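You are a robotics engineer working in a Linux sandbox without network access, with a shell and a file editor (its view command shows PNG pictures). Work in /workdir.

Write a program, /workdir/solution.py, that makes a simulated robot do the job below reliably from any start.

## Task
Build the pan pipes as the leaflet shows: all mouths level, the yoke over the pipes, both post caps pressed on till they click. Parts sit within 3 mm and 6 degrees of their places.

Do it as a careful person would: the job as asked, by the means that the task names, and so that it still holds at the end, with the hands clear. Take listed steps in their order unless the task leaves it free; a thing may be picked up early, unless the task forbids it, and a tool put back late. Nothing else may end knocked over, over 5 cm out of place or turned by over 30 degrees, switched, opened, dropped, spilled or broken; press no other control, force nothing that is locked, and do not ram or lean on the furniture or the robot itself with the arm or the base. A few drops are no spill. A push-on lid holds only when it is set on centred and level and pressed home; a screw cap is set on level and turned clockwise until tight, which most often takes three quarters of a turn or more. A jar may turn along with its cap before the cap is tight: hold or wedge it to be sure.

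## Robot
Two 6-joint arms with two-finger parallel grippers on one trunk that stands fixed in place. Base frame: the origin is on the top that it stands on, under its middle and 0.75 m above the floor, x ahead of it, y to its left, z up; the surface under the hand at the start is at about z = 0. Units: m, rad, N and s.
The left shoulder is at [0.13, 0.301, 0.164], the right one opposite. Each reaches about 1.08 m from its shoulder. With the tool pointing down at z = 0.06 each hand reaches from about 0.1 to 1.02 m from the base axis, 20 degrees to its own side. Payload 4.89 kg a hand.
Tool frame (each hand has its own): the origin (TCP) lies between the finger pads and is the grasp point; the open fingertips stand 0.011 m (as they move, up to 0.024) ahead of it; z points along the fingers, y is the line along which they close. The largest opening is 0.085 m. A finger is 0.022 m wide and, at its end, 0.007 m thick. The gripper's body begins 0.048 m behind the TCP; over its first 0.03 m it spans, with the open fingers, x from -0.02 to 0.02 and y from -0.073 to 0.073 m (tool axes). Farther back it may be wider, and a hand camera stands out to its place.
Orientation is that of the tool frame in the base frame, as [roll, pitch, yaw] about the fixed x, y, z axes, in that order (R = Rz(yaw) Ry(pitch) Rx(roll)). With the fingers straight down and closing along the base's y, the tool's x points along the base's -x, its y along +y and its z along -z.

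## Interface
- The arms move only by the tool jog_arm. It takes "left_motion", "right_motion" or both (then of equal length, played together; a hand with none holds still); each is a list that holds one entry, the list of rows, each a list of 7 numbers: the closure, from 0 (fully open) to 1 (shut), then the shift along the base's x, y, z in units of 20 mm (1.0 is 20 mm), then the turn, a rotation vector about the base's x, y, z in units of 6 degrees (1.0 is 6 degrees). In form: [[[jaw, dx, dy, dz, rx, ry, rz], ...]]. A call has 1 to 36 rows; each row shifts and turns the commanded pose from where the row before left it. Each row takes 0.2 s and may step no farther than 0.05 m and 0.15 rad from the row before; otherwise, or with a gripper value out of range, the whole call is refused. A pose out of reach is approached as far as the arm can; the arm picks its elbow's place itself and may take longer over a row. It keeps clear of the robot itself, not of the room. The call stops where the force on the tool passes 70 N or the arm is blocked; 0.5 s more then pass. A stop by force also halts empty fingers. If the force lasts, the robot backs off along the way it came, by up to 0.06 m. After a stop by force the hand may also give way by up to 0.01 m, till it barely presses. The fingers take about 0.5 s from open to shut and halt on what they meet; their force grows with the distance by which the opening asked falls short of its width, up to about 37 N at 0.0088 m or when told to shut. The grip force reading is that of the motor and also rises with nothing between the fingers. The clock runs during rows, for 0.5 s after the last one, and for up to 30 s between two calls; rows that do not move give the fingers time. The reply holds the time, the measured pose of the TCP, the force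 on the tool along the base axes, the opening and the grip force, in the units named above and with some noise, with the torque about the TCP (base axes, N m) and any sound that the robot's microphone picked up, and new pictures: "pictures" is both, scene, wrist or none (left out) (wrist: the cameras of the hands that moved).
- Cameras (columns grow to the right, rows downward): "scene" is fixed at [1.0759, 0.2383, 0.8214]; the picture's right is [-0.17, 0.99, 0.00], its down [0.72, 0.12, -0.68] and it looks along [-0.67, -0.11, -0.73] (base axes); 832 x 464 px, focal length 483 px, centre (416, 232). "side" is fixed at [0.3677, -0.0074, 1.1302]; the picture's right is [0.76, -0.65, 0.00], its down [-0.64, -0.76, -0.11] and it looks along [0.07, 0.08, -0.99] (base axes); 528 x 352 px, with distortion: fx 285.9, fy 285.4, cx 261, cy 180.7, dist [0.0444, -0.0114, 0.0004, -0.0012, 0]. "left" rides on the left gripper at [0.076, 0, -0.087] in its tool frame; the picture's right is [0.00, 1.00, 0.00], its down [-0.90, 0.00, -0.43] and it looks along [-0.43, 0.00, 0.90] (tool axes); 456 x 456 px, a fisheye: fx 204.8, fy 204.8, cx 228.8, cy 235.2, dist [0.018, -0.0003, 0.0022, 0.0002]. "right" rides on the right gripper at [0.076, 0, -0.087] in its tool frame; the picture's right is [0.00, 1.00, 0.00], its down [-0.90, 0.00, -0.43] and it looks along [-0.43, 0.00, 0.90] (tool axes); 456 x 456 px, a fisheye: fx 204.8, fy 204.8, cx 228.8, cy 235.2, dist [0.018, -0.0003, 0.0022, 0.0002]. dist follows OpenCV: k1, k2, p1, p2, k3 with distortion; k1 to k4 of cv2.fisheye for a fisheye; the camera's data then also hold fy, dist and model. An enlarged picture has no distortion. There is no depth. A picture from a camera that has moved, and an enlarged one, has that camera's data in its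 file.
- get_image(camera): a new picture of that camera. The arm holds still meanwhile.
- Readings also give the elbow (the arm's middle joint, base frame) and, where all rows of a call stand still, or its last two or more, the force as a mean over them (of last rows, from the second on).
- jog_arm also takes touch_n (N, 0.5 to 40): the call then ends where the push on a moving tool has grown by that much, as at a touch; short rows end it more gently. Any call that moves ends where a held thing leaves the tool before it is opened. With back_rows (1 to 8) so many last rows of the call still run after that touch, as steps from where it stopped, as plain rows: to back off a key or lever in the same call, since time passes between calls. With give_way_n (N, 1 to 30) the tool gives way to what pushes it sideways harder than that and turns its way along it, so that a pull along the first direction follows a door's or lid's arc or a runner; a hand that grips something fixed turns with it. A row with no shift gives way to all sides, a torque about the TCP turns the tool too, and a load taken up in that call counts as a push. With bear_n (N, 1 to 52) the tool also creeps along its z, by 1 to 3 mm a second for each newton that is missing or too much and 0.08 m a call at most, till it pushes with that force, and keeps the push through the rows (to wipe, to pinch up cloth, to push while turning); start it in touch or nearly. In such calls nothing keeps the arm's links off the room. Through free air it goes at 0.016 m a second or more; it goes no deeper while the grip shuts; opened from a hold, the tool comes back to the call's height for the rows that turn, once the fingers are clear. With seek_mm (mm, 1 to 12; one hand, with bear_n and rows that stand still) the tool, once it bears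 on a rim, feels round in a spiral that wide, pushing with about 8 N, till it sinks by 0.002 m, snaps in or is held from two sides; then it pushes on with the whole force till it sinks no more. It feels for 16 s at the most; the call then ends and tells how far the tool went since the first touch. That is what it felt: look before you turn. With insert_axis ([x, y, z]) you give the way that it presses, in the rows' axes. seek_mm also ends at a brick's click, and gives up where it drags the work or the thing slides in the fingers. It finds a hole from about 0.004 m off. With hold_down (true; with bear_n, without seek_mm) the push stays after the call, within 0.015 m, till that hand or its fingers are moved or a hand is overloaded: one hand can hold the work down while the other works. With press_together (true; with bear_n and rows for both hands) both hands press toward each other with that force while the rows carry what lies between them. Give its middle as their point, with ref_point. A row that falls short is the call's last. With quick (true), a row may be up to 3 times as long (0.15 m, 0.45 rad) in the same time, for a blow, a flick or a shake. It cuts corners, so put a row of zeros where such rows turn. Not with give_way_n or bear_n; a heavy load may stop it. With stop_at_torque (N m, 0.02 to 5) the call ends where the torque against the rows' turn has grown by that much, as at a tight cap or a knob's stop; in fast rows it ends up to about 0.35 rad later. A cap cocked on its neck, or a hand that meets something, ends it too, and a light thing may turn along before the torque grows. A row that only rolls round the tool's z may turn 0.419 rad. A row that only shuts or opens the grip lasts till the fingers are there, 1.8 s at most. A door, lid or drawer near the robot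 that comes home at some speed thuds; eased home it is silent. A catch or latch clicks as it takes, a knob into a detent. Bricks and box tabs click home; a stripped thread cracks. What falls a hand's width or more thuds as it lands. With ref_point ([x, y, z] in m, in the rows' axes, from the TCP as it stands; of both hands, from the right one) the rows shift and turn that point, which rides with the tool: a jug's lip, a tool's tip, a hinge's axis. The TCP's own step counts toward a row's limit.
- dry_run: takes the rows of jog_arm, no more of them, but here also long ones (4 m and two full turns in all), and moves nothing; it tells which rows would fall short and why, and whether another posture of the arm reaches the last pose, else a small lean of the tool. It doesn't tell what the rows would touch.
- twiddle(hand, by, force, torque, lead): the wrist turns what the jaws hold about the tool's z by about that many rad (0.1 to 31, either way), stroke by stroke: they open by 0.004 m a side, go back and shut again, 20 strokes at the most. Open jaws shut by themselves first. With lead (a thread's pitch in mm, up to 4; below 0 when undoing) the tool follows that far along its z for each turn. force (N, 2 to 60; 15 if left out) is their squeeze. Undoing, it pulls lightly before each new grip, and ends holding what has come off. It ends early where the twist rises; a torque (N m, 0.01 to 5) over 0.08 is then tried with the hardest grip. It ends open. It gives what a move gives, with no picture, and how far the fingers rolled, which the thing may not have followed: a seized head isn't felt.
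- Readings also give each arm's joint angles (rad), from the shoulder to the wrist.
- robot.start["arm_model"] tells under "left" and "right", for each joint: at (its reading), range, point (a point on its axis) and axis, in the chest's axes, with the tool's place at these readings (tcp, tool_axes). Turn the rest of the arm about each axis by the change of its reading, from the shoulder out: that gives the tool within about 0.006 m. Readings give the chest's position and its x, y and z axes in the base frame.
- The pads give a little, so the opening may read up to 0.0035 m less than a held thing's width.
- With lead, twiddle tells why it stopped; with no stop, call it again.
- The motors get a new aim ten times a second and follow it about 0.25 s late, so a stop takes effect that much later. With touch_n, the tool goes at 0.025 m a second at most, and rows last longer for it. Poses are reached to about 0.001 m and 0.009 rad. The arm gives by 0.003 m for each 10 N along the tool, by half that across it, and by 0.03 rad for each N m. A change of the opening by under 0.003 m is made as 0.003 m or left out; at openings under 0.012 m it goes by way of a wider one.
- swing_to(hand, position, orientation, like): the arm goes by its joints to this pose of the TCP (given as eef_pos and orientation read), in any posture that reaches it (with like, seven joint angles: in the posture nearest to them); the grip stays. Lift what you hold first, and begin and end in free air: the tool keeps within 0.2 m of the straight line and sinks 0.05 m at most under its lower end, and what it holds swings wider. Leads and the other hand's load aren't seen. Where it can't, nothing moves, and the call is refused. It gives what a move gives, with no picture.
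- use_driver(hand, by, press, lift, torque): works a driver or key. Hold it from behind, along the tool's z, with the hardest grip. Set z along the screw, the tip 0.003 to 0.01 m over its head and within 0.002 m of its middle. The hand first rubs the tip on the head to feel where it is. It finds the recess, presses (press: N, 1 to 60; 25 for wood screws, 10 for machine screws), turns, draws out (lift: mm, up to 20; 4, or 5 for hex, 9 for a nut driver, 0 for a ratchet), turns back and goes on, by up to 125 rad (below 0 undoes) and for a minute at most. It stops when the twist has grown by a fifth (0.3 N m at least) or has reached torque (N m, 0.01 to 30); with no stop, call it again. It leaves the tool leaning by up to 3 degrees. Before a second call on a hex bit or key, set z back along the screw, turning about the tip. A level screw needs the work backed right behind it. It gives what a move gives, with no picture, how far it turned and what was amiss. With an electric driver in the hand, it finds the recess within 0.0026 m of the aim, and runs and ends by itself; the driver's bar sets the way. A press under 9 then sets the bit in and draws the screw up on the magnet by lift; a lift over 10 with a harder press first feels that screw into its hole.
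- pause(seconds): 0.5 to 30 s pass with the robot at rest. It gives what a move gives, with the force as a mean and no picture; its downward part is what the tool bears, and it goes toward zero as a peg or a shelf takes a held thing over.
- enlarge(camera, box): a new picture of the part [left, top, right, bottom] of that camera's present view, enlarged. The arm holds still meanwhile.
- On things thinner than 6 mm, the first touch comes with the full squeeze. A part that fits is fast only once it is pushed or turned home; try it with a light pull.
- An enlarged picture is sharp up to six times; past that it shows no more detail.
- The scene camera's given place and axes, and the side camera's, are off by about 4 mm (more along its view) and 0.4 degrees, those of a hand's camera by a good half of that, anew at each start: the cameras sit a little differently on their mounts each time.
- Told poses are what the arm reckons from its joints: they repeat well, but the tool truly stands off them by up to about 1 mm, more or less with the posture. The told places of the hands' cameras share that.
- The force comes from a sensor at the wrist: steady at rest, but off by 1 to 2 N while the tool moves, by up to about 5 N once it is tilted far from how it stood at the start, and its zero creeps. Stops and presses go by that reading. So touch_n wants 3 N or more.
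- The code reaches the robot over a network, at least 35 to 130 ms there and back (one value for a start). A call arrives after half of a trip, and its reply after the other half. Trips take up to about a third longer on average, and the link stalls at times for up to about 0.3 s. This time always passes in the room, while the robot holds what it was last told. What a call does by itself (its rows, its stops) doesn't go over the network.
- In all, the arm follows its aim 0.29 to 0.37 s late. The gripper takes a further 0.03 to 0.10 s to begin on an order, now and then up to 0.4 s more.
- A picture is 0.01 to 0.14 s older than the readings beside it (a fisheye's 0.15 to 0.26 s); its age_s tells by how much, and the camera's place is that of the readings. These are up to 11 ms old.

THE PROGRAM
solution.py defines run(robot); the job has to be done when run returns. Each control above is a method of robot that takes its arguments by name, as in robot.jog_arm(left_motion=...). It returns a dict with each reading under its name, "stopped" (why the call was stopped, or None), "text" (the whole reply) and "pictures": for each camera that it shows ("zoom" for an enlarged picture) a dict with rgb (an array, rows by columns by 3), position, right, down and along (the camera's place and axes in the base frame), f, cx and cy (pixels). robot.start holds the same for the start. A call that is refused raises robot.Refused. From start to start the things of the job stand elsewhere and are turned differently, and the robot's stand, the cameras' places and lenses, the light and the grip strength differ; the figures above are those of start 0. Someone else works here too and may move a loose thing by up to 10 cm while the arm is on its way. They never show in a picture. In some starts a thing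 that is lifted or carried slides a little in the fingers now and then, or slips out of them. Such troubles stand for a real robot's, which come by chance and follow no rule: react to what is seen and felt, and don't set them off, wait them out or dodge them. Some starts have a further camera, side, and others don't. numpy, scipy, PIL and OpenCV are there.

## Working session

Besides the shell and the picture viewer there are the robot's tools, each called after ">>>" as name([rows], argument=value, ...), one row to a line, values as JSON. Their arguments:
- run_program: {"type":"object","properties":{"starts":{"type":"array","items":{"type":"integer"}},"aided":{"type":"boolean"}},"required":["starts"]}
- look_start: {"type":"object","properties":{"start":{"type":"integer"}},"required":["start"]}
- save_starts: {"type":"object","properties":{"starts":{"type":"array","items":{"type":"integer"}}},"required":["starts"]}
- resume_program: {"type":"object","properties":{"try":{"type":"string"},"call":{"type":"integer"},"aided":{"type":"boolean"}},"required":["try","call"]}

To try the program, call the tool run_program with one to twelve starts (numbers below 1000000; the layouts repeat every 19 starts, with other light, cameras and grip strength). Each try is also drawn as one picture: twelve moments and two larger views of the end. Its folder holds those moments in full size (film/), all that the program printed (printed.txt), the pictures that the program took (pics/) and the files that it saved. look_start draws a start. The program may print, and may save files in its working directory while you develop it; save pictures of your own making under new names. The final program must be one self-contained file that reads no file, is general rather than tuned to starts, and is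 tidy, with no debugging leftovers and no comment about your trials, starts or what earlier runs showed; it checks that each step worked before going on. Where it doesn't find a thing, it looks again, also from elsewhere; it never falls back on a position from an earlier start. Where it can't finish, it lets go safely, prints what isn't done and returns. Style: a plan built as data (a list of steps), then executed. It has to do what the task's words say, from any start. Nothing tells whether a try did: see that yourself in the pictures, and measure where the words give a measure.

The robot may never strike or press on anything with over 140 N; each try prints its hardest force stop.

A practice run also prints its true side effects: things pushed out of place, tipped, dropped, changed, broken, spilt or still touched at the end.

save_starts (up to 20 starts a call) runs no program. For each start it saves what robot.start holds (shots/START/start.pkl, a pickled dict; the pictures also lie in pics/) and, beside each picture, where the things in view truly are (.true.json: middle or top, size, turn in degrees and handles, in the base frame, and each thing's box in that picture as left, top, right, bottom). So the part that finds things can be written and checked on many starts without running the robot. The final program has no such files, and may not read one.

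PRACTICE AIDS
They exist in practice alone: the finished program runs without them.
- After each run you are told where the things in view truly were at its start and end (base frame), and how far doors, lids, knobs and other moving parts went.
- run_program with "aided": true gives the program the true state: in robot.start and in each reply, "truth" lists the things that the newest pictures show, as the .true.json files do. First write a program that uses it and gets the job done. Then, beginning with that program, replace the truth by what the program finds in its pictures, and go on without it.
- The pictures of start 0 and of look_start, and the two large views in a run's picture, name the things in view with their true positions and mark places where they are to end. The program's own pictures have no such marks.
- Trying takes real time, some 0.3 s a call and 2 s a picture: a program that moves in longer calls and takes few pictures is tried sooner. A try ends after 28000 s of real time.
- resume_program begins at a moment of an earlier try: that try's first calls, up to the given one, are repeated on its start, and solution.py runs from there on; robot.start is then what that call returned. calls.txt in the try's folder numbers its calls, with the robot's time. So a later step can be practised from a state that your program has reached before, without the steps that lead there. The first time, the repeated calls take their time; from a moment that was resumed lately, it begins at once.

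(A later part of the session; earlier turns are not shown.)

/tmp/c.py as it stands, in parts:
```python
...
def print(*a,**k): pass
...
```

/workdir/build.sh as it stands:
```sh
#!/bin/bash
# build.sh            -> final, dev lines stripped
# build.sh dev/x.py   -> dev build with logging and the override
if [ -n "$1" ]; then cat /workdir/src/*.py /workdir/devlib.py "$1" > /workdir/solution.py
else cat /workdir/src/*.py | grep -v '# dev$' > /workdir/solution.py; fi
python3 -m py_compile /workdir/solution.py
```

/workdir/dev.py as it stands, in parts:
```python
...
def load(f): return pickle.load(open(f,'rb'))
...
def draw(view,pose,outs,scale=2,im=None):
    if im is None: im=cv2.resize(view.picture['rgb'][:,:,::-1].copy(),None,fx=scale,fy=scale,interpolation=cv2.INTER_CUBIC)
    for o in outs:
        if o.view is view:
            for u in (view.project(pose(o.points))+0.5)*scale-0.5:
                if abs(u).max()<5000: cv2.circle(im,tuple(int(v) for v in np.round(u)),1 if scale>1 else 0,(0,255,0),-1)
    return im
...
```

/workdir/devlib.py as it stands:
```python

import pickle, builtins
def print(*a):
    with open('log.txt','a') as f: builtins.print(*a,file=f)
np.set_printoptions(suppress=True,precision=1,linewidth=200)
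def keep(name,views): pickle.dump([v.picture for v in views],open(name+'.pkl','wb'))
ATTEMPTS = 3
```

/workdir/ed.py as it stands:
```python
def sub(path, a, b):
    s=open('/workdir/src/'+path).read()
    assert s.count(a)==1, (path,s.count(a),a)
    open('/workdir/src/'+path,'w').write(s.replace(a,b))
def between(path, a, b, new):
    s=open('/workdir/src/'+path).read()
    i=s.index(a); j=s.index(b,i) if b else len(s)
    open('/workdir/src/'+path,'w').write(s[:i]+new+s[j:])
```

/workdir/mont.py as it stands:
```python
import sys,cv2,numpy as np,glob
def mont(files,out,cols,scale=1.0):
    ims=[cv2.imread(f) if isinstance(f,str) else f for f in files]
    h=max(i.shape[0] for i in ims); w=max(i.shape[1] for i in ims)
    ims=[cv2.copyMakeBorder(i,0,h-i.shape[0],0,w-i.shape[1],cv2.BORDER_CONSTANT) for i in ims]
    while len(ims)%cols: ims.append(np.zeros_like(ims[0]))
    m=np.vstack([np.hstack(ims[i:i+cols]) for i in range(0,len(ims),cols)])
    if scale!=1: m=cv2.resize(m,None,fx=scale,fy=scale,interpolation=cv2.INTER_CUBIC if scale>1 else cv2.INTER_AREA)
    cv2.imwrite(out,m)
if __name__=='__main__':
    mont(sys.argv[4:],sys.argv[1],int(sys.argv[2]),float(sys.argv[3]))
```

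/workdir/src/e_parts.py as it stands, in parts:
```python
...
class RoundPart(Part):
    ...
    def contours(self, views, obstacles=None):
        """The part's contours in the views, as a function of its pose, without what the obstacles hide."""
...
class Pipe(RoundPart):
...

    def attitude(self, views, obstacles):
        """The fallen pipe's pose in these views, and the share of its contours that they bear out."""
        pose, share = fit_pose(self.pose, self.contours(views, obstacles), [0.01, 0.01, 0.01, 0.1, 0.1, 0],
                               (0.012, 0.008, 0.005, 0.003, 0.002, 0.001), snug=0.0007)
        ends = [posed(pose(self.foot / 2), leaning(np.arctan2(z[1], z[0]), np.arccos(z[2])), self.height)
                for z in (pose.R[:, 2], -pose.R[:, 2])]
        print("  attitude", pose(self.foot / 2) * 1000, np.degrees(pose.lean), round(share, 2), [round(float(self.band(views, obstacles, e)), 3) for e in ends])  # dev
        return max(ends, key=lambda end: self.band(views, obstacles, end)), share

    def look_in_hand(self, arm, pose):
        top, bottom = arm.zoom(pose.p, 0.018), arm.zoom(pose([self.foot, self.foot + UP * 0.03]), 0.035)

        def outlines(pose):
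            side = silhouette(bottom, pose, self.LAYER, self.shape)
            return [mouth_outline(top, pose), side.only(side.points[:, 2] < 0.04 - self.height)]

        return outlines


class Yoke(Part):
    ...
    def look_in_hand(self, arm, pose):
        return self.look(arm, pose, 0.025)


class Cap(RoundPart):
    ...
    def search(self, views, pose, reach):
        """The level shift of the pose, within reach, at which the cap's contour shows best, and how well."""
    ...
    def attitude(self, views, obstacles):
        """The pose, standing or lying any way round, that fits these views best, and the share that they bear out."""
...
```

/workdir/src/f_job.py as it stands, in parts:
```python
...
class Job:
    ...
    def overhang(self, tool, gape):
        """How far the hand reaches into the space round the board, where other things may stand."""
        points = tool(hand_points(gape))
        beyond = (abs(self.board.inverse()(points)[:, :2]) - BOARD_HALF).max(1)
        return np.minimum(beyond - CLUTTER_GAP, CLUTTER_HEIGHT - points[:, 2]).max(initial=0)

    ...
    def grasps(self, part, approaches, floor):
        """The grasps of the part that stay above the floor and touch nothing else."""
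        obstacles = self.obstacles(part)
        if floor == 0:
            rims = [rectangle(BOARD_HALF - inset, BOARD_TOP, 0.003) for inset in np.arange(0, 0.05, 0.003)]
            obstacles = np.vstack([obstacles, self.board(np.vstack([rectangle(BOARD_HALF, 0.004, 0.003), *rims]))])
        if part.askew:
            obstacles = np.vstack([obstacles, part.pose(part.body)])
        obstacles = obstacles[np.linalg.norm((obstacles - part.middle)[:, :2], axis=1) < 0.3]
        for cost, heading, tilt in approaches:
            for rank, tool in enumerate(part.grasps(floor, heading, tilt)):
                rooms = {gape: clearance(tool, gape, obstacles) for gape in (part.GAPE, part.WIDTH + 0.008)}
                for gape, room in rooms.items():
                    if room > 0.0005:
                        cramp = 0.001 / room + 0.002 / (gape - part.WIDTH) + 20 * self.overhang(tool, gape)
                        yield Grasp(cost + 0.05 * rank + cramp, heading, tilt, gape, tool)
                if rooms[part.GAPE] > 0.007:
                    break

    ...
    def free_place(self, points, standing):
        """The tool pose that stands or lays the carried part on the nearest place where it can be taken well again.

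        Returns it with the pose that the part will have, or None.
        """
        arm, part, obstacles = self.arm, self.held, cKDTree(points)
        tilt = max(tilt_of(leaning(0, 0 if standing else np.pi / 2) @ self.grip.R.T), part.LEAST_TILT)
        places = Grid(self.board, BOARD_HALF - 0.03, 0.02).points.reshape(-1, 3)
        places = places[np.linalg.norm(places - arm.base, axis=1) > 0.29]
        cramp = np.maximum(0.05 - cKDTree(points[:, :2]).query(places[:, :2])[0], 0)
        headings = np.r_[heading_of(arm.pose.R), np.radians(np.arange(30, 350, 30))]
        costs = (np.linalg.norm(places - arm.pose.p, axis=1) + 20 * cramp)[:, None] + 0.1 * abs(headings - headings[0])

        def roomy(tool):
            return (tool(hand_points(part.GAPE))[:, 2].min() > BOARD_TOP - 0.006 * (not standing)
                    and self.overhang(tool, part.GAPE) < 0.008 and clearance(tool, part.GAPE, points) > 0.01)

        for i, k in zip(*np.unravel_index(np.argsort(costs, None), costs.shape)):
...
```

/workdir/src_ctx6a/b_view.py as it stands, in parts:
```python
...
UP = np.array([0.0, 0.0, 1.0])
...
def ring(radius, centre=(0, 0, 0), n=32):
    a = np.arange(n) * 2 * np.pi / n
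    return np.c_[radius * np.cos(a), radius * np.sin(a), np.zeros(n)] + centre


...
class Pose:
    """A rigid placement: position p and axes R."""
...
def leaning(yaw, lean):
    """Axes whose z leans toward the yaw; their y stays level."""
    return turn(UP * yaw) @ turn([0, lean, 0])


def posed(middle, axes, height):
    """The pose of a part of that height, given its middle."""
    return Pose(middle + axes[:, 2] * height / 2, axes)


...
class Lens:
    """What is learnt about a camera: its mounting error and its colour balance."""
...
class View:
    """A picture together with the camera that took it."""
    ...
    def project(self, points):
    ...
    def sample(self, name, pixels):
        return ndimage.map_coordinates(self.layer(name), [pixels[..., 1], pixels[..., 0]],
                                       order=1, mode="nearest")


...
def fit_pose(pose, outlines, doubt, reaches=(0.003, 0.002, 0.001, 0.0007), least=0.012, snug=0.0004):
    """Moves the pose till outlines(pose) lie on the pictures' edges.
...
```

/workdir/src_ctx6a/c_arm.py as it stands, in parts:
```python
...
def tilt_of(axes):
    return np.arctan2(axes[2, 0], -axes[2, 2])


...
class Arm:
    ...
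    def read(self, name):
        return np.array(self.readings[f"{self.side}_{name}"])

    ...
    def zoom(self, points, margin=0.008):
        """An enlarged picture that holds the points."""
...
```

```bash
cd /workdir && sed -n 143,165p runs/032_start13/log.txt | cut -c1-170; echo ...; sed -n 96,104p runs/032_start6/log.txt | cut -c1-170; echo ...; sed -n 176,200p runs/032_start6/log.txt | cut -c1-170; echo ...; sed -n 286,312p runs/032_start13/log.txt | cut -c1-200
```

```text
 set down [247.4  24.3  17. ] [ 90.  248.6   0.2] 0.06595471438626474
   STOP 623.7 [224.  -37.6  35.7] [ 0.1 -0.5  4.7] [0.5 0.5 0.4] [-3.  4.  2.]
 down [ 0.1 -0.5 -0.3] [0.5 0.5 0.4]
  attitude [226.1 -31.6  16.8] 89.89041938116027 0.73 [0.476, 0.004]
 grasp sol pipe 249 45 0.34 9.0 38.0
  lying 0.98
  lying 0.94
 width 0.0152 41.1 [ 1.3 -1.7 -0.3]
 set down [225.4 -11.2 128.4] [  0.  248.7 -44.9] 0.11416212441902586
   STOP 663.7 [219.1 -29.   84.2] [0.4 0.  5. ] [-0.2  1.6  1.5] [-12.  -3.  -2.]
 down [0.4 0.  0. ] [-0.2  1.6  1.5]
 grasp sol pipe 270 0 0.12 9.0 38.0
  spot [ 0.4 -0.8  0. ] -0.9 0.59 1.0
  spot [ 0.2 -0.2  0. ] -0.2 0.47 1.0
 width 0.0152 40.4 [-0.2  0.5  0.1]
 held 9 [ 0.2 -0.3  0.6] [2.  5.5 0. ] [-0.5 -0.1  0.6] 0.89 0.0152 0 0
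 held 10 [-0.5 -0.1  0.2] [ 3.4 -0.1 -0. ] [-0.5  0.3  0.2] 0.99 0.0152 0 0
  frame [-0.1 -0.   0. ] 0.98
 miss [-0.5  0.5 -0. ]
 miss [-0.5  0.5 -0. ]
 after [359.4 159.5  78. ] 0.3 None [ 0.1 -1.5  5.1]
  spot [ 0.1 -0.1  0. ] -0.4 0.56 1.0
STEP 7 set in the la pipe 704.8
...
 set down [465.6 150.  128.4] [  0.   90.  -54.6] 0.14695451679475235
   STOP 368.2 [465.8 172.2  58.3] [0.2 0.4 6.3] [-0.6  2.  -0.8] [-36.  -9.   8.]
 down [0.2 0.4 1.3] [-0.6  2.  -0.8]
 grasp sol pipe 270 0 0.12 9.0 38.0
  spot [-2.9 -3.2  0. ] 0.0 0.55 1.0
  spot [ 0.2 -0.   0. ] 0.5 0.3 1.0
 width 0.0151 44.8 [1.3 0.1 0.1]
 held 9 [-0.1 -0.9  0.3] [ 6.7 -3.4 -0. ] [ 0.3 -0.1  0.3] 0.87 0.0151 0 0
 held 10 [-0.1  0.1  0.3] [4.9 2.  0. ] [-0.4  0.7  0.3] 0.94 0.0151 0 0
...
 set down [186.6 -71.1 100.9] [  0.  270.  -45.6] 0.09924284582034174
   STOP 759.9 [186.7 -91.   69.3] [ 0.1 -0.4  5.1] [-0.2 -1.8  3.1] [-10.   3.   0.]
 down [ 0.1 -0.4  0.1] [-0.2 -1.8  3.1]
 grasp high do pipe 270 0 0.12 9.0 38.0
  spot [ 0.2  0.2 -0. ] -0.7 0.58 1.0
  spot [0.1 0.  0. ] -0.1 0.47 1.0
 width 0.0156 43.8 [-0.2  0.4  0.8]
 held 15 [ 0.1 -0.3  0.3] [-0.2 -5.4 -0. ] [ 0.6 -0.4  0.3] 0.86 0.0156 0 0
 held 16 [-0.   0.4 -0. ] [2.9 1.2 0. ] [-0.1  0.7 -0. ] 0.89 0.0156 0 0
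  frame [-0.   0.2  0. ] 0.94
 miss [-0.8 -0.8  0. ]
 miss [-0.1 -0.2  0. ]
 after [360.1  98.4 105. ] -0.1 None [-1.   2.   5.9]
  spot [-0.1 -0.3  0. ] -0.3 0.54 1.0
STEP 10 set in the high re pipe 797.9
 grasp high re pipe 270 0 0.13 9.0 38.0
  spot [0.1 1.  0. ] -0.7 0.56 1.0
  spot [ 0. -0.  0.] 0.0 0.36 1.0
 width 0.0156 43.8 [0.  0.5 0.1]
 held 17 [-0.6 -0.7  0.1] [-9.1  1.6  0. ] [-0.7 -1.5  0.1] 0.84 0.0156 0 0
 held 18 [ 0.1 -0.   0.5] [11.8  1.5 -0. ] [-0.   0.9  0.5] 0.97 0.0156 0 0
  frame [-0.1 -0.1  0. ] 0.85
 miss [-0.   0.4  0. ]
 after [360.6  77.7 114.5] 0.5 None [0.9 1.  2.8]
  spot [ 0.3 -0.3  0. ] -0.0 0.56 1.0
...
 set down [384.  509.2  24. ] [  0.  165.3  29.9] 0.06659055653788645
   STOP 1194.7 [390.5 508.5  37.2] [0.4 0.2 5.6] [-0.4 -0.6 -0.1] [12.  6. -4.]
 down [0.4 0.2 0.6] [-0.4 -0.6 -0.1]
  attitude [384.8 509.8  16.8] 0.0 [76. 33. 39. 30. 29. 35. 40. 44. 40. 31. 33. 33. 29. 33. 37. 27. 32. 30. 41. 39. 35. 35. 32. 32. 38.]
 grasp post cap 90 0 0.25 9.0 32.0
  cap [384.6 510.1  24.3] 1.0 1.0
  cap [384.9 509.8  24.3] 1.0 0.98
 width 0.0161 40.2 [ 0.2 -0.8 -0.3]
DROP post cap [384.6 510.1 131.9]
DROP truth [400. 535.  17.] 180
DROP truth [429. 190.  17.] 0
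find frame [360.  159.1   0. ] -89.83784543458933 0.13345441
frame [360.  159.7   0. ] -90.08868644776048 0.76
  caught post cap [ 0.9  0.1 11.1] 0.0 0.2
caps [(0.27, array([399.9, 535.2,  24. ])), (0.26, array([428.9, 191.3,  24. ])), (0.09, array([363.3,  37.1,  37. ])), (0.08, array([159.3,  48.6,  24. ])), (0.08, array([159.2,  70.6,  24. ])), (0.0
  attitude [399.4 534.7  18.4] 89.99999999999999 [33. 20. 29. 20. 17. 17. 27. 36. 30. 20. 19. 18. 21. 32. 29. 16. 16. 19. 23. 33. 16. 20. 16. 17. 20.]
  attitude [361.1  42.3  28.3] 89.99999999999999 [16. 13.  6.  4.  5.  7. 12. 36. 11.  9.  7.  6.  6. 17. 10.  8. 11. 12. 32. 41. 33. 20. 11.  7.  8.]
 grasp post cap 89 52 0.56 9.0 32.0
  lying 0.43
  lying 0.88
 width 0.0139 40.6 [-1.6  0.6 -0.5]
 set down [265.4  11.8  24. ] [  0.   89.5 -15. ] 0.21758992295418833
   STOP 1330.2 [266.6  23.9 170.2] [  0.6   0.5 112.6] [ 1.1 -1.  -0.5] [12.  8. -4.]
   SLIP 1330.2 [266.6  23.9 170.2] stopped in row 16 (left hand): the held thing left the tool; the commanded pose is now the measured one
Trying to put on the first cap: the part slipped out of the fingers.
find frame [345.  138.1   0. ] -125.83784543458933 0.11199567
frame [342.4 139.    0. ] -124.77688443173258 0.14
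```

```bash
cd /workdir && sed -n 108,146p runs/032_start13/log.txt | cut -c1-170; echo ...; sed -n 153,177p runs/032_start6/log.txt | cut -c1-170
```

```text
  caught sol pipe [ 0.  -0.3  6.9] 0.0 0.16
find yoke [215.7 159.6  28. ] -89.84558318899096 0.6430338875417189 0.08116211 0.5781990521327014
mouths [[309.6 402.3 311.1]
 [411.  398.6 353. ]
 [104.1 172.6 132.7]
 [ 40.   28.3  28.2]]
fallen [274.9 105.5  15.7] [78.9 78.9] 0.7 288
  attitude [274.4 108.5  16.7] 90.1912349755963 0.94 [0.41, 0.005]
caps [(0.3, array([186.2, 430.6,  24. ])), (0.27, array([428.9, 189.3,  24. ])), (0.1, array([371.3,  39.2,  37. ])), (0.08, array([311.9, 555. ,  24. ])), (0.08, array([
 grasp sol pipe 258 0 0.95 9.0 38.0
  lying 0.99
  lying 0.96
 width 0.0152 40.6 [ 0.3  0.1 -0.3]
 set down [258.   47.2  17. ] [ 90.  257.9  -0.2] 0.12604593525194052
   STOP 483.6 [244.1 -17.5  35.8] [-0.3  0.   4.8] [-0.3 -0.2  0.6] [-1. -2.  1.]
 down [-0.3  0.  -0.2] [-0.3 -0.2  0.6]
  attitude [246.7 -11.6  17.1] 89.95053152260373 0.74 [0.496, 0.003]
 grasp sol pipe 258 45 0.34 9.0 38.0
  lying 0.0
Trying to set in the sol pipe: the sol pipe is not where it was.
find frame [360.  159.1   0. ] -89.83784543458933 0.13170135
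frame [359.8 159.8   0. ] -90.0398481745548 0.84
  caught sol pipe [0.3 0.3 7.3] 0.0 0.14
find yoke [215.3 159.8  27.1] -89.99644601974714 0.5343539974144883 0.08268151 0.6420047732696897
mouths [[309.7 310.8 403.1]
 [392.3 445.7 362. ]
 [104.8 103.6 147.2]
 [ 41.3  30.6  28.3]]
fallen [279.8  48.1  18.2] [67.  82.5] 0.74 403
  attitude [280.4  50.5  16.8] 89.8731814861673 0.8 [0.453, 0.001]
caps [(0.31, array([184.2, 432.6,  24. ])), (0.27, array([428.9, 189.3,  24. ])), (0.1, array([389.3,  41.2,  37. ])), (0.09, array([411.7, -98.7,  24. ])), (0.09, array(
 grasp sol pipe 248 0 0.85 9.0 38.0
  lying 0.99
  lying 0.96
 width 0.0152 41.0 [-0.1  0.8  0.5]
 set down [247.4  24.3  17. ] [ 90.  248.6   0.2] 0.06595471438626474
   STOP 623.7 [224.  -37.6  35.7] [ 0.1 -0.5  4.7] [0.5 0.5 0.4] [-3.  4.  2.]
 down [ 0.1 -0.5 -0.3] [0.5 0.5 0.4]
  attitude [226.1 -31.6  16.8] 89.89041938116027 0.73 [0.476, 0.004]
...
 set down [228.7  14.9  17. ] [90.  87.1 30.7] 0.21807485119364028
   STOP 610.7 [225.2 -31.   38.5] [-0.7 -0.4  5.4] [ 0.2 -1.6  1.9] [14.  7.  4.]
 down [-0.7 -0.4  0.4] [ 0.2 -1.6  1.9]
  attitude [225.2 -30.7  17.1] 90.14380565897669 0.97 [0.371, 0.004]
 grasp high do pipe 268 45 0.34 9.0 38.0
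  lying 1.0
  lying 0.0
Trying to set in the high do pipe: the high do pipe is not where it was.
find frame [360.6 159.6   0. ] -89.75862808731763 0.13231409
frame [360.4 159.9   0. ] -89.99933636891741 0.87
  caught high do pipe [-0.8  0.3  7. ] 0.0 0.19
find yoke [216.3 159.9  27.5] -90.05521590785509 0.42041963651209735 0.07785352 0.5878712871287128
mouths [[403.8 310.5 310.6]
 [421.1 436.1 390. ]
 [126.7 138.9 141.9]
 [ 28.2  27.8  27.6]]
fallen [165.6 -95.8  15.3] [80.8 76.1] 0.71 314
  attitude [166.3 -95.6  16.8] 90.56936778080428 0.94 [0.377, 0.006]
caps [(0.26, array([198.9, 328.9,  24. ])), (0.23, array([159.3, 232.7,  24. ])), (0.08, array([372.1,  37.6,  37. ])), (0.08, array([352.1,  39.6,  37. ])), (0.08, array
 grasp high do pipe 265 45 0.81 9.0 38.0
  lying 0.99
  lying 0.99
 width 0.0156 43.5 [-1.1  2.4 -0.6]
 set down [186.6 -71.1 100.9] [  0.  270.  -45.6] 0.09924284582034174
   STOP 759.9 [186.7 -91.   69.3] [ 0.1 -0.4  5.1] [-0.2 -1.8  3.1] [-10.   3.   0.]
```

```bash
cd /workdir && cat > examset.py <<'EOF'
exec(open('/workdir/dev.py').read())
import re,builtins
def exams(kind='cap'):
    out=[]
    for d in sorted(glob.glob('/workdir/runs/03*')):
        fs=sorted(glob.glob(d+'/exam*.pkl'),key=lambda f:int(re.findall(r'exam(\d+)',f)[0]))
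        fs=[f for f in fs if load(f)]
        ls=[l for l in open(d+'/log.txt') if l.startswith('  attitude')]
        if len(fs)!=len(ls): print('skip',d,len(fs),len(ls)); continue
        e,g=load(d+'/held1.pkl')[3:5]
        for f,l in zip(fs,ls):
            v=[float(x) for x in re.findall(r'-?\d+\.?\d*(?:e-?\d+)?',l)]
            if (len(v)>20)!=(kind=='cap'): continue
            lens=Lens(); lens.error,lens.gain=e,g
            out.append((f[14:],[View(p,lens) for p in load(f)],np.array(v[:3])/1000,v[3],v[4:]))
    return out
EOF
cat > /tmp/x.py <<'EOF'
exec(open('/workdir/examset.py').read())
far=cKDTree([[9,9,9]])
ims=[]
for f,views,mid,lean,s in exams():
    cap=Cap(1)
    pts=mid+np.vstack([ring(0,n=1),ring(.0025,n=6),ring(.005,n=12)])
    o=[]
    for v in views:
        c=v.camera
        P=mid+np.vstack([ring(0,n=1),ring(.0025,n=6),ring(.005,n=12)])@c.R.T
        o.append((np.median(v.sample('brass',v.project(P))),np.median(v.sample('red',v.project(P)))))
    o=np.array(o)
    print(f,mid*1000,round(lean),max(s),'brass',o[:,0],'red',o[:,1])
EOF
python3 /tmp/x.py
```

```text
Traceback (most recent call last):
  File "/tmp/x.py", line 4, in <module>
    for f,views,mid,lean,s in exams():
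                              ~~~~~^^
  File "<string>", line 10, in exams
  File "<string>", line 9, in load
FileNotFoundError: [Errno 2] No such file or directory: '/workdir/runs/030_start2/held1.pkl'
```

```bash
cd /workdir && sed -i "s|        e,g=load(d+'/held1.pkl')\[3:5\]|        if not glob.glob(d+'/held1.pkl'): continue\n        e,g=load(d+'/held1.pkl')[3:5]|" examset.py && python3 /tmp/x.py
```

```text
030_start16/exam721.pkl [249.  -12.3  16.8] 0 79.0 brass [0.3 0.3 0.3 0.3] red [0.13 0.13 0.13 0.13]
030_start16/exam800.pkl [435.  164.1  17.1] 0 77.0 brass [0.3 0.3 0.3 0.3] red [0.12 0.13 0.12 0.12]
030_start16/exam844.pkl [244.  168.8  16.8] 0 75.0 brass [0.3 0.3 0.3 0.3] red [0.11 0.12 0.11 0.12]
030_start16/exam926.pkl [280.4 327.2  17.2] 90 61.0 brass [0.3 0.3 0.3 0.3] red [0.12 0.13 0.12 0.13]
030_start16/exam964.pkl [259.1 186.8  16.6] 0 81.0 brass [0.3 0.3 0.3 0.3] red [0.12 0.12 0.11 0.12]
030_start16/exam1024.pkl [309.2  65.3  17.3] 0 88.0 brass [0.3 0.3 0.3 0.3] red [0.13 0.12 0.12 0.12]
030_start16/exam1108.pkl [276.2  32.8  16.7] 0 79.0 brass [0.3 0.3 0.3 0.3] red [0.13 0.13 0.13 0.13]
030_start16/exam1188.pkl [162.8  94.6  15.9] 90 19.0 brass [0. 0. 0. 0.] red [-0.02 -0.03 -0.02 -0.02]
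030_start16/exam1247.pkl [162.7  85.2  16.2] 90 15.0 brass [0. 0. 0. 0.] red [-0.02 -0.02 -0.02 -0.02]
030_start16/exam1306.pkl [162.3 112.6  17. ] 90 19.0 brass [0. 0. 0. 0.] red [-0.02 -0.03 -0.03 -0.02]
030_start16/exam1365.pkl [162.4  38.   16. ] 90 12.0 brass [0. 0. 0. 0.] red [-0.02 -0.02 -0.02 -0.02]
031_start5/exam691.pkl [ 236.  -100.    17.2] 0 82.0 brass [0.3 0.3 0.3 0.3] red [0.13 0.14 0.14 0.13]
031_start5/exam768.pkl [319.9  12.1  17.4] 0 82.0 brass [0.3 0.3 0.3 0.3] red [0.13 0.13 0.13 0.13]
031_start5/exam808.pkl [266.    9.7  17.5] 0 79.0 brass [0.3 0.3 0.3 0.3] red [0.14 0.14 0.14 0.13]
031_start5/exam886.pkl [326.    1.7  17.2] 90 75.0 brass [0.3 0.3 0.3 0.3] red [0.13 0.14 0.13 0.13]
031_start5/exam927.pkl [264.8  11.6  17.4] 90 58.0 brass [0.3 0.3 0.3 0.3] red [0.14 0.14 0.14 0.13]
031_start5/exam967.pkl [268.    5.8  17.3] 0 83.0 brass [0.3 0.3 0.3 0.3] red [0.14 0.14 0.14 0.14]
031_start5/exam1028.pkl [172.2 271.9  16.9] 0 64.0 brass [0.3  0.3  0.02 0.3 ] red [0.13 0.13 0.02 0.13]
031_start5/exam1064.pkl [225.5 170.3  16.9] 0 80.0 brass [0.3 0.3 0.3 0.3] red [0.12 0.13 0.11 0.12]
031_start5/exam1141.pkl [295.7 104.4  16.9] 0 72.0 brass [0.3 0.3 0.3 0.3] red [0.13 0.12 0.13 0.12]
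031_start5/exam1189.pkl [225.5 131.1  16.7] 0 80.0 brass [0.3 0.3 0.3 0.3] red [0.12 0.13 0.12 0.13]
031_start5/exam1265.pkl [259.7 100.9  16.9] 90 45.0 brass [0.3 0.3 0.3 0.3] red [0.21 0.14 0.18 0.18]
031_start5/exam1304.pkl [266.4   9.4  16.9] 90 40.0 brass [0.3 0.3 0.3 0.3] red [0.14 0.13 0.13 0.13]
031_start5/exam1343.pkl [266.9  12.3  17.4] 90 64.0 brass [0.3 0.3 0.3 0.3] red [0.14 0.13 0.14 0.14]
031_start5/exam1385.pkl [230.  -27.   17.1] 0 84.0 brass [0.3 0.3 0.3 0.3] red [0.14 0.14 0.14 0.13]
032_start11/exam625.pkl [438.6 339.6  17.5] 0 72.0 brass [0.3 0.3 0.3 0.3] red [0.12 0.12 0.12 0.12]
032_start11/exam705.pkl [439.2 339.7  16.9] 0 74.0 brass [0.3 0.3 0.3 0.3] red [0.12 0.12 0.12 0.12]
032_start11/exam766.pkl [167.5  99.3  17. ] 0 79.0 brass [0.3 0.3 0.3 0.3] red [0.12 0.13 0.12 0.12]
032_start11/exam840.pkl [260.8  38.2  16.9] 0 65.0 brass [0.3 0.3 0.3 0.3] red [0.14 0.13 0.13 0.13]
032_start13/exam1176.pkl [184.2 432.5  17.1] 0 72.0 brass [0.3 0.3 0.3 0.3] red [0.13 0.12 0.12 0.12]
032_start13/exam1213.pkl [384.8 509.8  16.8] 0 76.0 brass [0.3 0.3 0.3 0.3] red [0.13 0.13 0.12 0.13]
032_start13/exam1294.pkl [399.4 534.7  18.4] 90 36.0 brass [0.3 0.3 0.3 0.3] red [0.14 0.14 0.11 0.13]
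032_start13/exam1310.pkl [361.1  42.3  28.3] 90 41.0 brass [0.1  0.13 0.14 0.09] red [0.11 0.13 0.14 0.09]
032_start6/exam874.pkl [197.  329.   16.4] 0 56.0 brass [0.3  0.03 0.3  0.3 ] red [0.12 0.02 0.12 0.13]
032_start6/exam912.pkl [247.3 188.6  16.7] 0 75.0 brass [0.3 0.3 0.3 0.3] red [0.12 0.13 0.11 0.13]
032_start6/exam995.pkl [287.9 195.1  16.6] 90 58.0 brass [0.3 0.3 0.3 0.3] red [0.1  0.12 0.12 0.12]
032_start6/exam1040.pkl [210.6 172.3  16.6] 0 77.0 brass [0.3 0.3 0.3 0.3] red [0.12 0.12 0.11 0.12]
032_start6/exam1099.pkl [157.2 231.8  16.9] 0 66.0 brass [0.3 0.3 0.  0.3] red [ 0.12  0.13 -0.02  0.12]
032_start6/exam1135.pkl [206.2 168.8  16.5] 0 81.0 brass [0.3 0.3 0.3 0.3] red [0.12 0.13 0.11 0.12]
032_start6/exam1215.pkl [338.8  61.   29.8] 0 74.0 brass [0.3 0.3 0.3 0.3] red [0.13 0.12 0.13 0.14]
032_start6/exam1264.pkl [246.1  10.3  16.9] 0 80.0 brass [0.3 0.3 0.3 0.3] red [0.14 0.14 0.14 0.14]
```

```bash
cd /workdir && cat > /tmp/e.py <<'EOF'
exec(open('/workdir/ed.py').read())
between('e_parts.py','''    def attitude(self, views, obstacles):
        """The pose, standing or lying any way round''','''    def look_in_hand(self, arm, pose):
        view = arm.zoom(pose([(0, 0, 0), self.foot]), 0.018)''','''    def attitude(self, views, obstacles):
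        """The pose, on either end or lying any way round, that fits these views best, and the share that they bear out."""
        fits, ways = [], [(0, 0), (0, 180)] + [(yaw, 90) for yaw in range(0, 360, 15)]
        for yaw, lean in ways:
            rough, _ = self.search(views, posed(self.middle, leaning(*np.radians([yaw, lean])), self.height), 0.006)
            doubt = [0.001, 0.001, 0.001, 0.1 * (lean == 90), 0, 0]
            fits.append(fit_pose(rough, self.contours(views, obstacles), doubt, (0.001, 0.0007), snug=0.0003))
        pose, share = max(fits, key=lambda fit: fit[1])
        core = ring(0.004, pose(self.foot / 2), 8)
        colour = np.median([view.sample(self.LAYER, view.project(core)) for view in views])
        print("  attitude", pose(self.foot / 2) * 1000, np.degrees(pose.lean), round(float(colour), 2), np.array([s for _, s in fits]) * 100 // 1)  # dev
        return pose, share * (colour > 0.22)

''')
sub('f_job.py','''        tilt = max(tilt_of(leaning(0, 0 if standing else np.pi / 2) @ self.grip.R.T), part.LEAST_TILT)
''','''        tilt = max(tilt_of(leaning(0, 0 if standing else np.pi / 2) @ self.grip.R.T), part.LEAST_TILT)
        if part.pose.lean > 3:
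            tilt = part.LEAST_TILT  # turned as far as may be, a part that stood on its head drops on its side
''')
sub('f_job.py','''+ 20 * self.overhang(tool, gape)''','''+ (20 + 80 * part.askew) * self.overhang(tool, gape)''')
EOF
python3 /tmp/e.py && cat > /tmp/x.py <<'EOF'
exec(open('/workdir/examset.py').read())
far=cKDTree([[9,9,9]])
for f,views,mid,lean,s in exams():
    if lean<1 and max(s)>70 and '13' not in f: continue
    cap=Cap(1); cap.pose=Pose(mid+UP*.0075+(0.001,-.001,0))
    print(f,lean,max(s),end=' ')
    cap.attitude(views,far)
EOF
python3 /tmp/x.py
```

```text
030_start16/exam926.pkl 89.99999999999999 61.0   attitude [280.4  327.15  17.27] 89.99999999999999 0.3 [26. 30. 28. 60. 62. 38. 23. 19. 26. 32. 33. 22. 19. 17. 18. 35. 40. 30. 23. 16. 20. 32. 29. 29. 19. 20.]
030_start16/exam1188.pkl 89.99999999999999 19.0   attitude [162.79  99.49  16.02] 89.99999999999999 0.0 [11.  8. 21.  7.  7.  3.  4.  5.  7.  5.  5.  7.  8. 17. 19. 17.  7.  6.  6.  5.  5.  3.  4.  3.  4.  7.]
030_start16/exam1247.pkl 89.99999999999999 15.0   attitude [162.63  90.82  16.55] 89.99999999999999 0.0 [ 8.  5. 15.  6.  5.  3.  4.  4.  5.  5.  4.  5.  6. 15. 11. 14.  5.  5.  5.  5.  5.  3.  3.  3.  4.  6.]
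030_start16/exam1306.pkl 89.99999999999999 19.0   attitude [162.26 113.91  17.76] 89.99999999999999 0.0 [ 9.  8. 15.  7.  5.  5.  4.  4.  8.  3.  3.  6.  7. 17. 19. 14.  5.  5.  5.  4.  7.  4.  5.  4.  4.  6.]
030_start16/exam1365.pkl 89.99999999999999 12.0   attitude [162.52  34.18  16.45] 89.99999999999999 0.0 [ 6.  4. 11.  5.  4.  4.  2.  2.  5.  3.  5.  5.  3. 13. 10. 12.  5.  4.  4.  3.  3.  5.  3.  3.  4.  6.]
031_start5/exam886.pkl 89.99999999999999 75.0   attitude [326.02   1.69  17.28] 89.99999999999999 0.3 [29. 31. 25. 18. 18. 21. 41. 39. 26. 20. 20. 48. 76. 69. 33. 22. 18. 34. 37. 27. 26. 15. 21. 31. 38. 37.]
031_start5/exam927.pkl 89.99999999999999 58.0   attitude [264.76  11.56  17.44] 89.99999999999999 0.3 [27. 29. 22. 24. 30. 37. 18. 24. 31. 50. 58. 52. 27. 17. 23. 32. 33. 30. 19. 20. 27. 42. 46. 38. 26. 20.]
031_start5/exam1028.pkl 0.0 64.0   attitude [172.21 271.89  16.88] 0.0 0.3 [64. 51. 30. 28. 26. 23. 27. 32. 35. 31. 24. 23. 21. 26. 30. 29. 22. 25. 24. 32. 33. 28. 27. 23. 22. 31.]
031_start5/exam1265.pkl 89.99999999999999 45.0   attitude [259.74 100.86  17.05] 89.99999999999999 0.3 [37. 37. 34. 28. 32. 30. 27. 35. 44. 34. 31. 26. 26. 30. 23. 30. 28. 26. 31. 30. 34. 39. 29. 30. 26. 31.]
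031_start5/exam1304.pkl 89.99999999999999 40.0   attitude [266.36   9.43  16.96] 89.99999999999999 0.3 [33. 37. 31. 30. 30. 27. 30. 27. 25. 31. 29. 24. 31. 29. 26. 24. 27. 28. 33. 32. 40. 38. 27. 29. 27. 31.]
031_start5/exam1343.pkl 89.99999999999999 64.0   attitude [266.93  12.35  17.51] 89.99999999999999 0.3 [24. 24. 20. 28. 51. 50. 40. 21. 18. 21. 34. 32. 28. 21. 26. 27. 65. 65. 40. 26. 26. 24. 35. 40. 23. 19.]
031_start5/exam1385.pkl 0.0 84.0   attitude [230.   -27.03  17.13] 0.0 0.3 [84. 47. 39. 39. 32. 36. 37. 38. 41. 39. 35. 36. 29. 36. 42. 37. 25. 36. 30. 34. 37. 34. 34. 33. 30. 38.]
032_start11/exam840.pkl 0.0 65.0   attitude [260.86  38.19  16.89] 0.0 0.3 [66. 46. 42. 39. 31. 31. 29. 32. 35. 37. 29. 33. 31. 36. 39. 35. 27. 31. 29. 23. 30. 35. 27. 27. 30. 34.]
032_start13/exam1176.pkl 0.0 72.0   attitude [184.16 432.48  17.14] 0.0 0.3 [72. 50. 33. 35. 34. 30. 35. 33. 33. 32. 32. 30. 34. 38. 39. 37. 31. 28. 27. 37. 37. 34. 32. 34. 33. 34.]
032_start13/exam1213.pkl 0.0 76.0   attitude [384.8  509.82  16.78] 0.0 0.3 [76. 45. 34. 39. 33. 31. 30. 42. 43. 38. 28. 31. 33. 28. 35. 39. 26. 29. 32. 41. 40. 38. 34. 34. 29. 38.]
032_start13/exam1294.pkl 89.99999999999999 36.0   attitude [399.54 534.18  21.29] 0.0 0.3 [55. 53. 29. 30. 26. 20. 22. 28. 35. 31. 20. 19. 20. 26. 35. 29. 28. 22. 27. 28. 35. 30. 20. 16. 18. 28.]
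032_start13/exam1310.pkl 89.99999999999999 41.0   attitude [360.96  42.31  27.93] 89.99999999999999 0.12 [12. 12. 11.  7.  7. 10. 10. 14. 19. 12. 14.  7.  9.  7. 11.  9.  5.  8.  9. 23. 26. 24. 11. 10. 10.  8.]
032_start6/exam874.pkl 0.0 56.0   attitude [197.01 328.97  16.41] 0.0 0.3 [57. 28. 35. 31. 25. 25. 26. 24. 28. 23. 22. 24. 25. 32. 36. 29. 18. 23. 21. 21. 29. 27. 24. 24. 22. 30.]
032_start6/exam995.pkl 89.99999999999999 58.0   attitude [287.89 195.06  16.63] 89.99999999999999 0.3 [18. 23. 27. 33. 46. 44. 22. 14. 25. 28. 29. 33. 20. 23. 28. 55. 59. 50. 23. 19. 24. 35. 37. 29. 18. 18.]
032_start6/exam1099.pkl 0.0 66.0   attitude [157.23 231.79  16.9 ] 0.0 0.3 [66. 37. 33. 29. 23. 24. 28. 30. 31. 28. 27. 25. 25. 25. 27. 27. 23. 26. 25. 28. 33. 27. 26. 25. 24. 33.]
032_start6/exam1135.pkl 0.0 81.0   attitude [206.23 168.85  16.51] 0.0 0.3 [81. 45. 44. 40. 31. 31. 31. 35. 40. 34. 33. 31. 26. 39. 42. 38. 24. 34. 31. 39. 39. 35. 28. 33. 32. 42.]
```

```bash
cd /workdir && cat > /tmp/x.py <<'EOF'
exec(open('/workdir/examset.py').read())
far=cKDTree([[9,9,9]])
for f,views,mid,lean,s in exams():
    if 'exam1294' not in f: continue
    cap=Cap(1); cap.pose=Pose((.3999,.5352,.024))
    pose,_=cap.attitude(views,far)
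    ims=[]
    for lean in (0,np.pi):
        rough,sc=cap.search(views,posed(cap.middle,leaning(0,lean),cap.height),.006)
        p,sh=fit_pose(rough,cap.contours(views,far),[.001]*3+[0]*3,(.001,.0007),snug=.0003)
        print(p(cap.foot/2)*1000,sh,sc)
        for v in views:
            im=draw(v,p,cap.contours([v])(p),2)
            c=(v.project(p(cap.foot/2))*2).astype(int); r=190
            im=cv2.copyMakeBorder(im,r,r,r,r,0)[c[1]:c[1]+2*r,c[0]:c[0]+2*r]
            ims.append(im)
    cv2.imwrite('/tmp/a.png',np.vstack([np.hstack(ims[:4]),np.hstack(ims[4:])]))
EOF
python3 /tmp/x.py
```

```text
  attitude [399.56 534.18  16.82] 180.0 0.3 [35. 53. 21. 30. 20. 17. 19. 26. 36. 30. 19. 18. 19. 21. 32. 29. 18. 18. 18. 23. 23. 17. 20. 16. 17. 20.]
[399.4  534.52  20.21] 0.35080645161290325 0.30757
[399.56 534.18  16.82] 0.5362903225806451 0.61516
```

View /tmp/a.png

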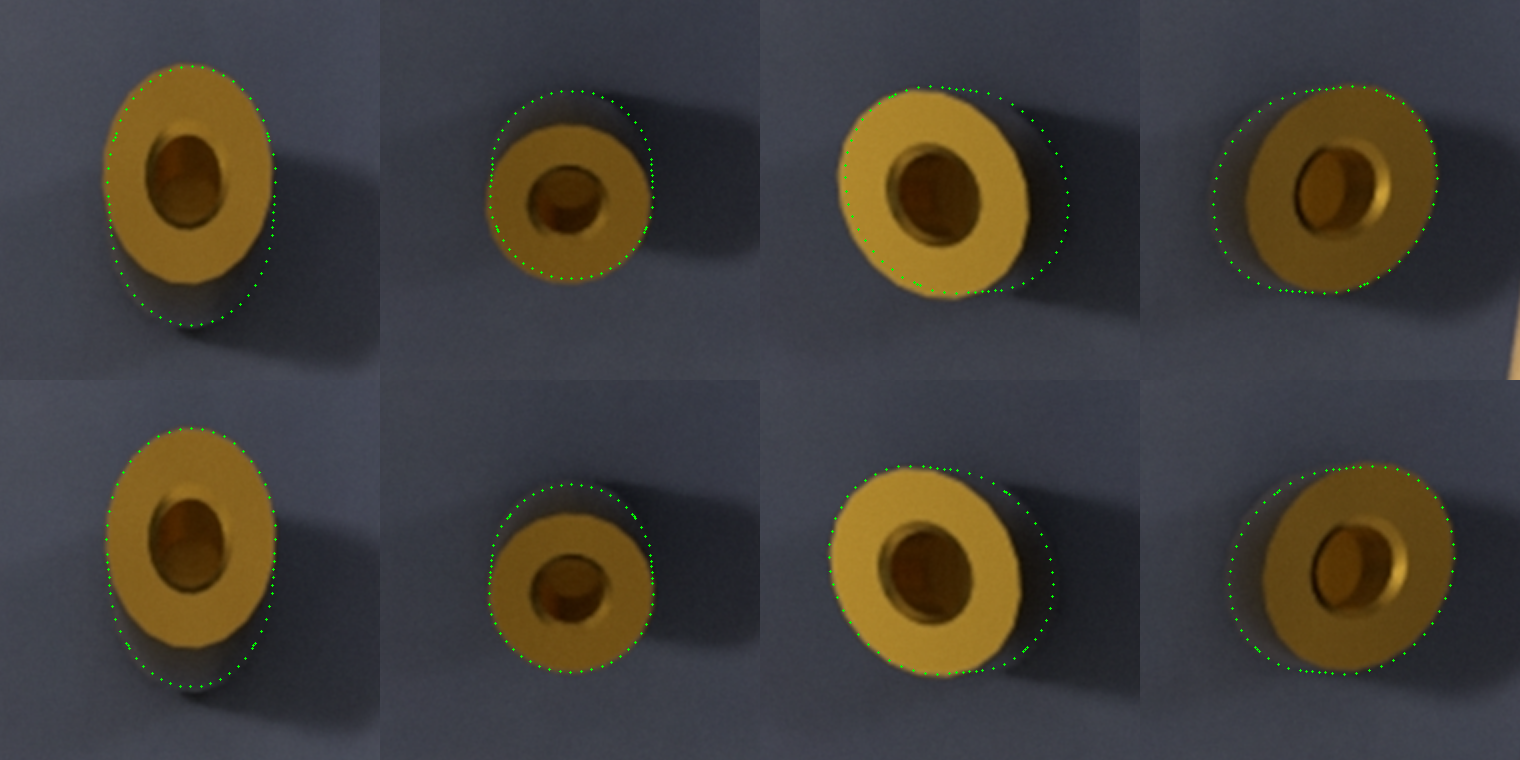

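```bash
cd /workdir && sed -i 's/^ATTEMPTS = 3/ATTEMPTS = 5/' devlib.py && ./build.sh dev/t2.py
```

```text
(no output)
```

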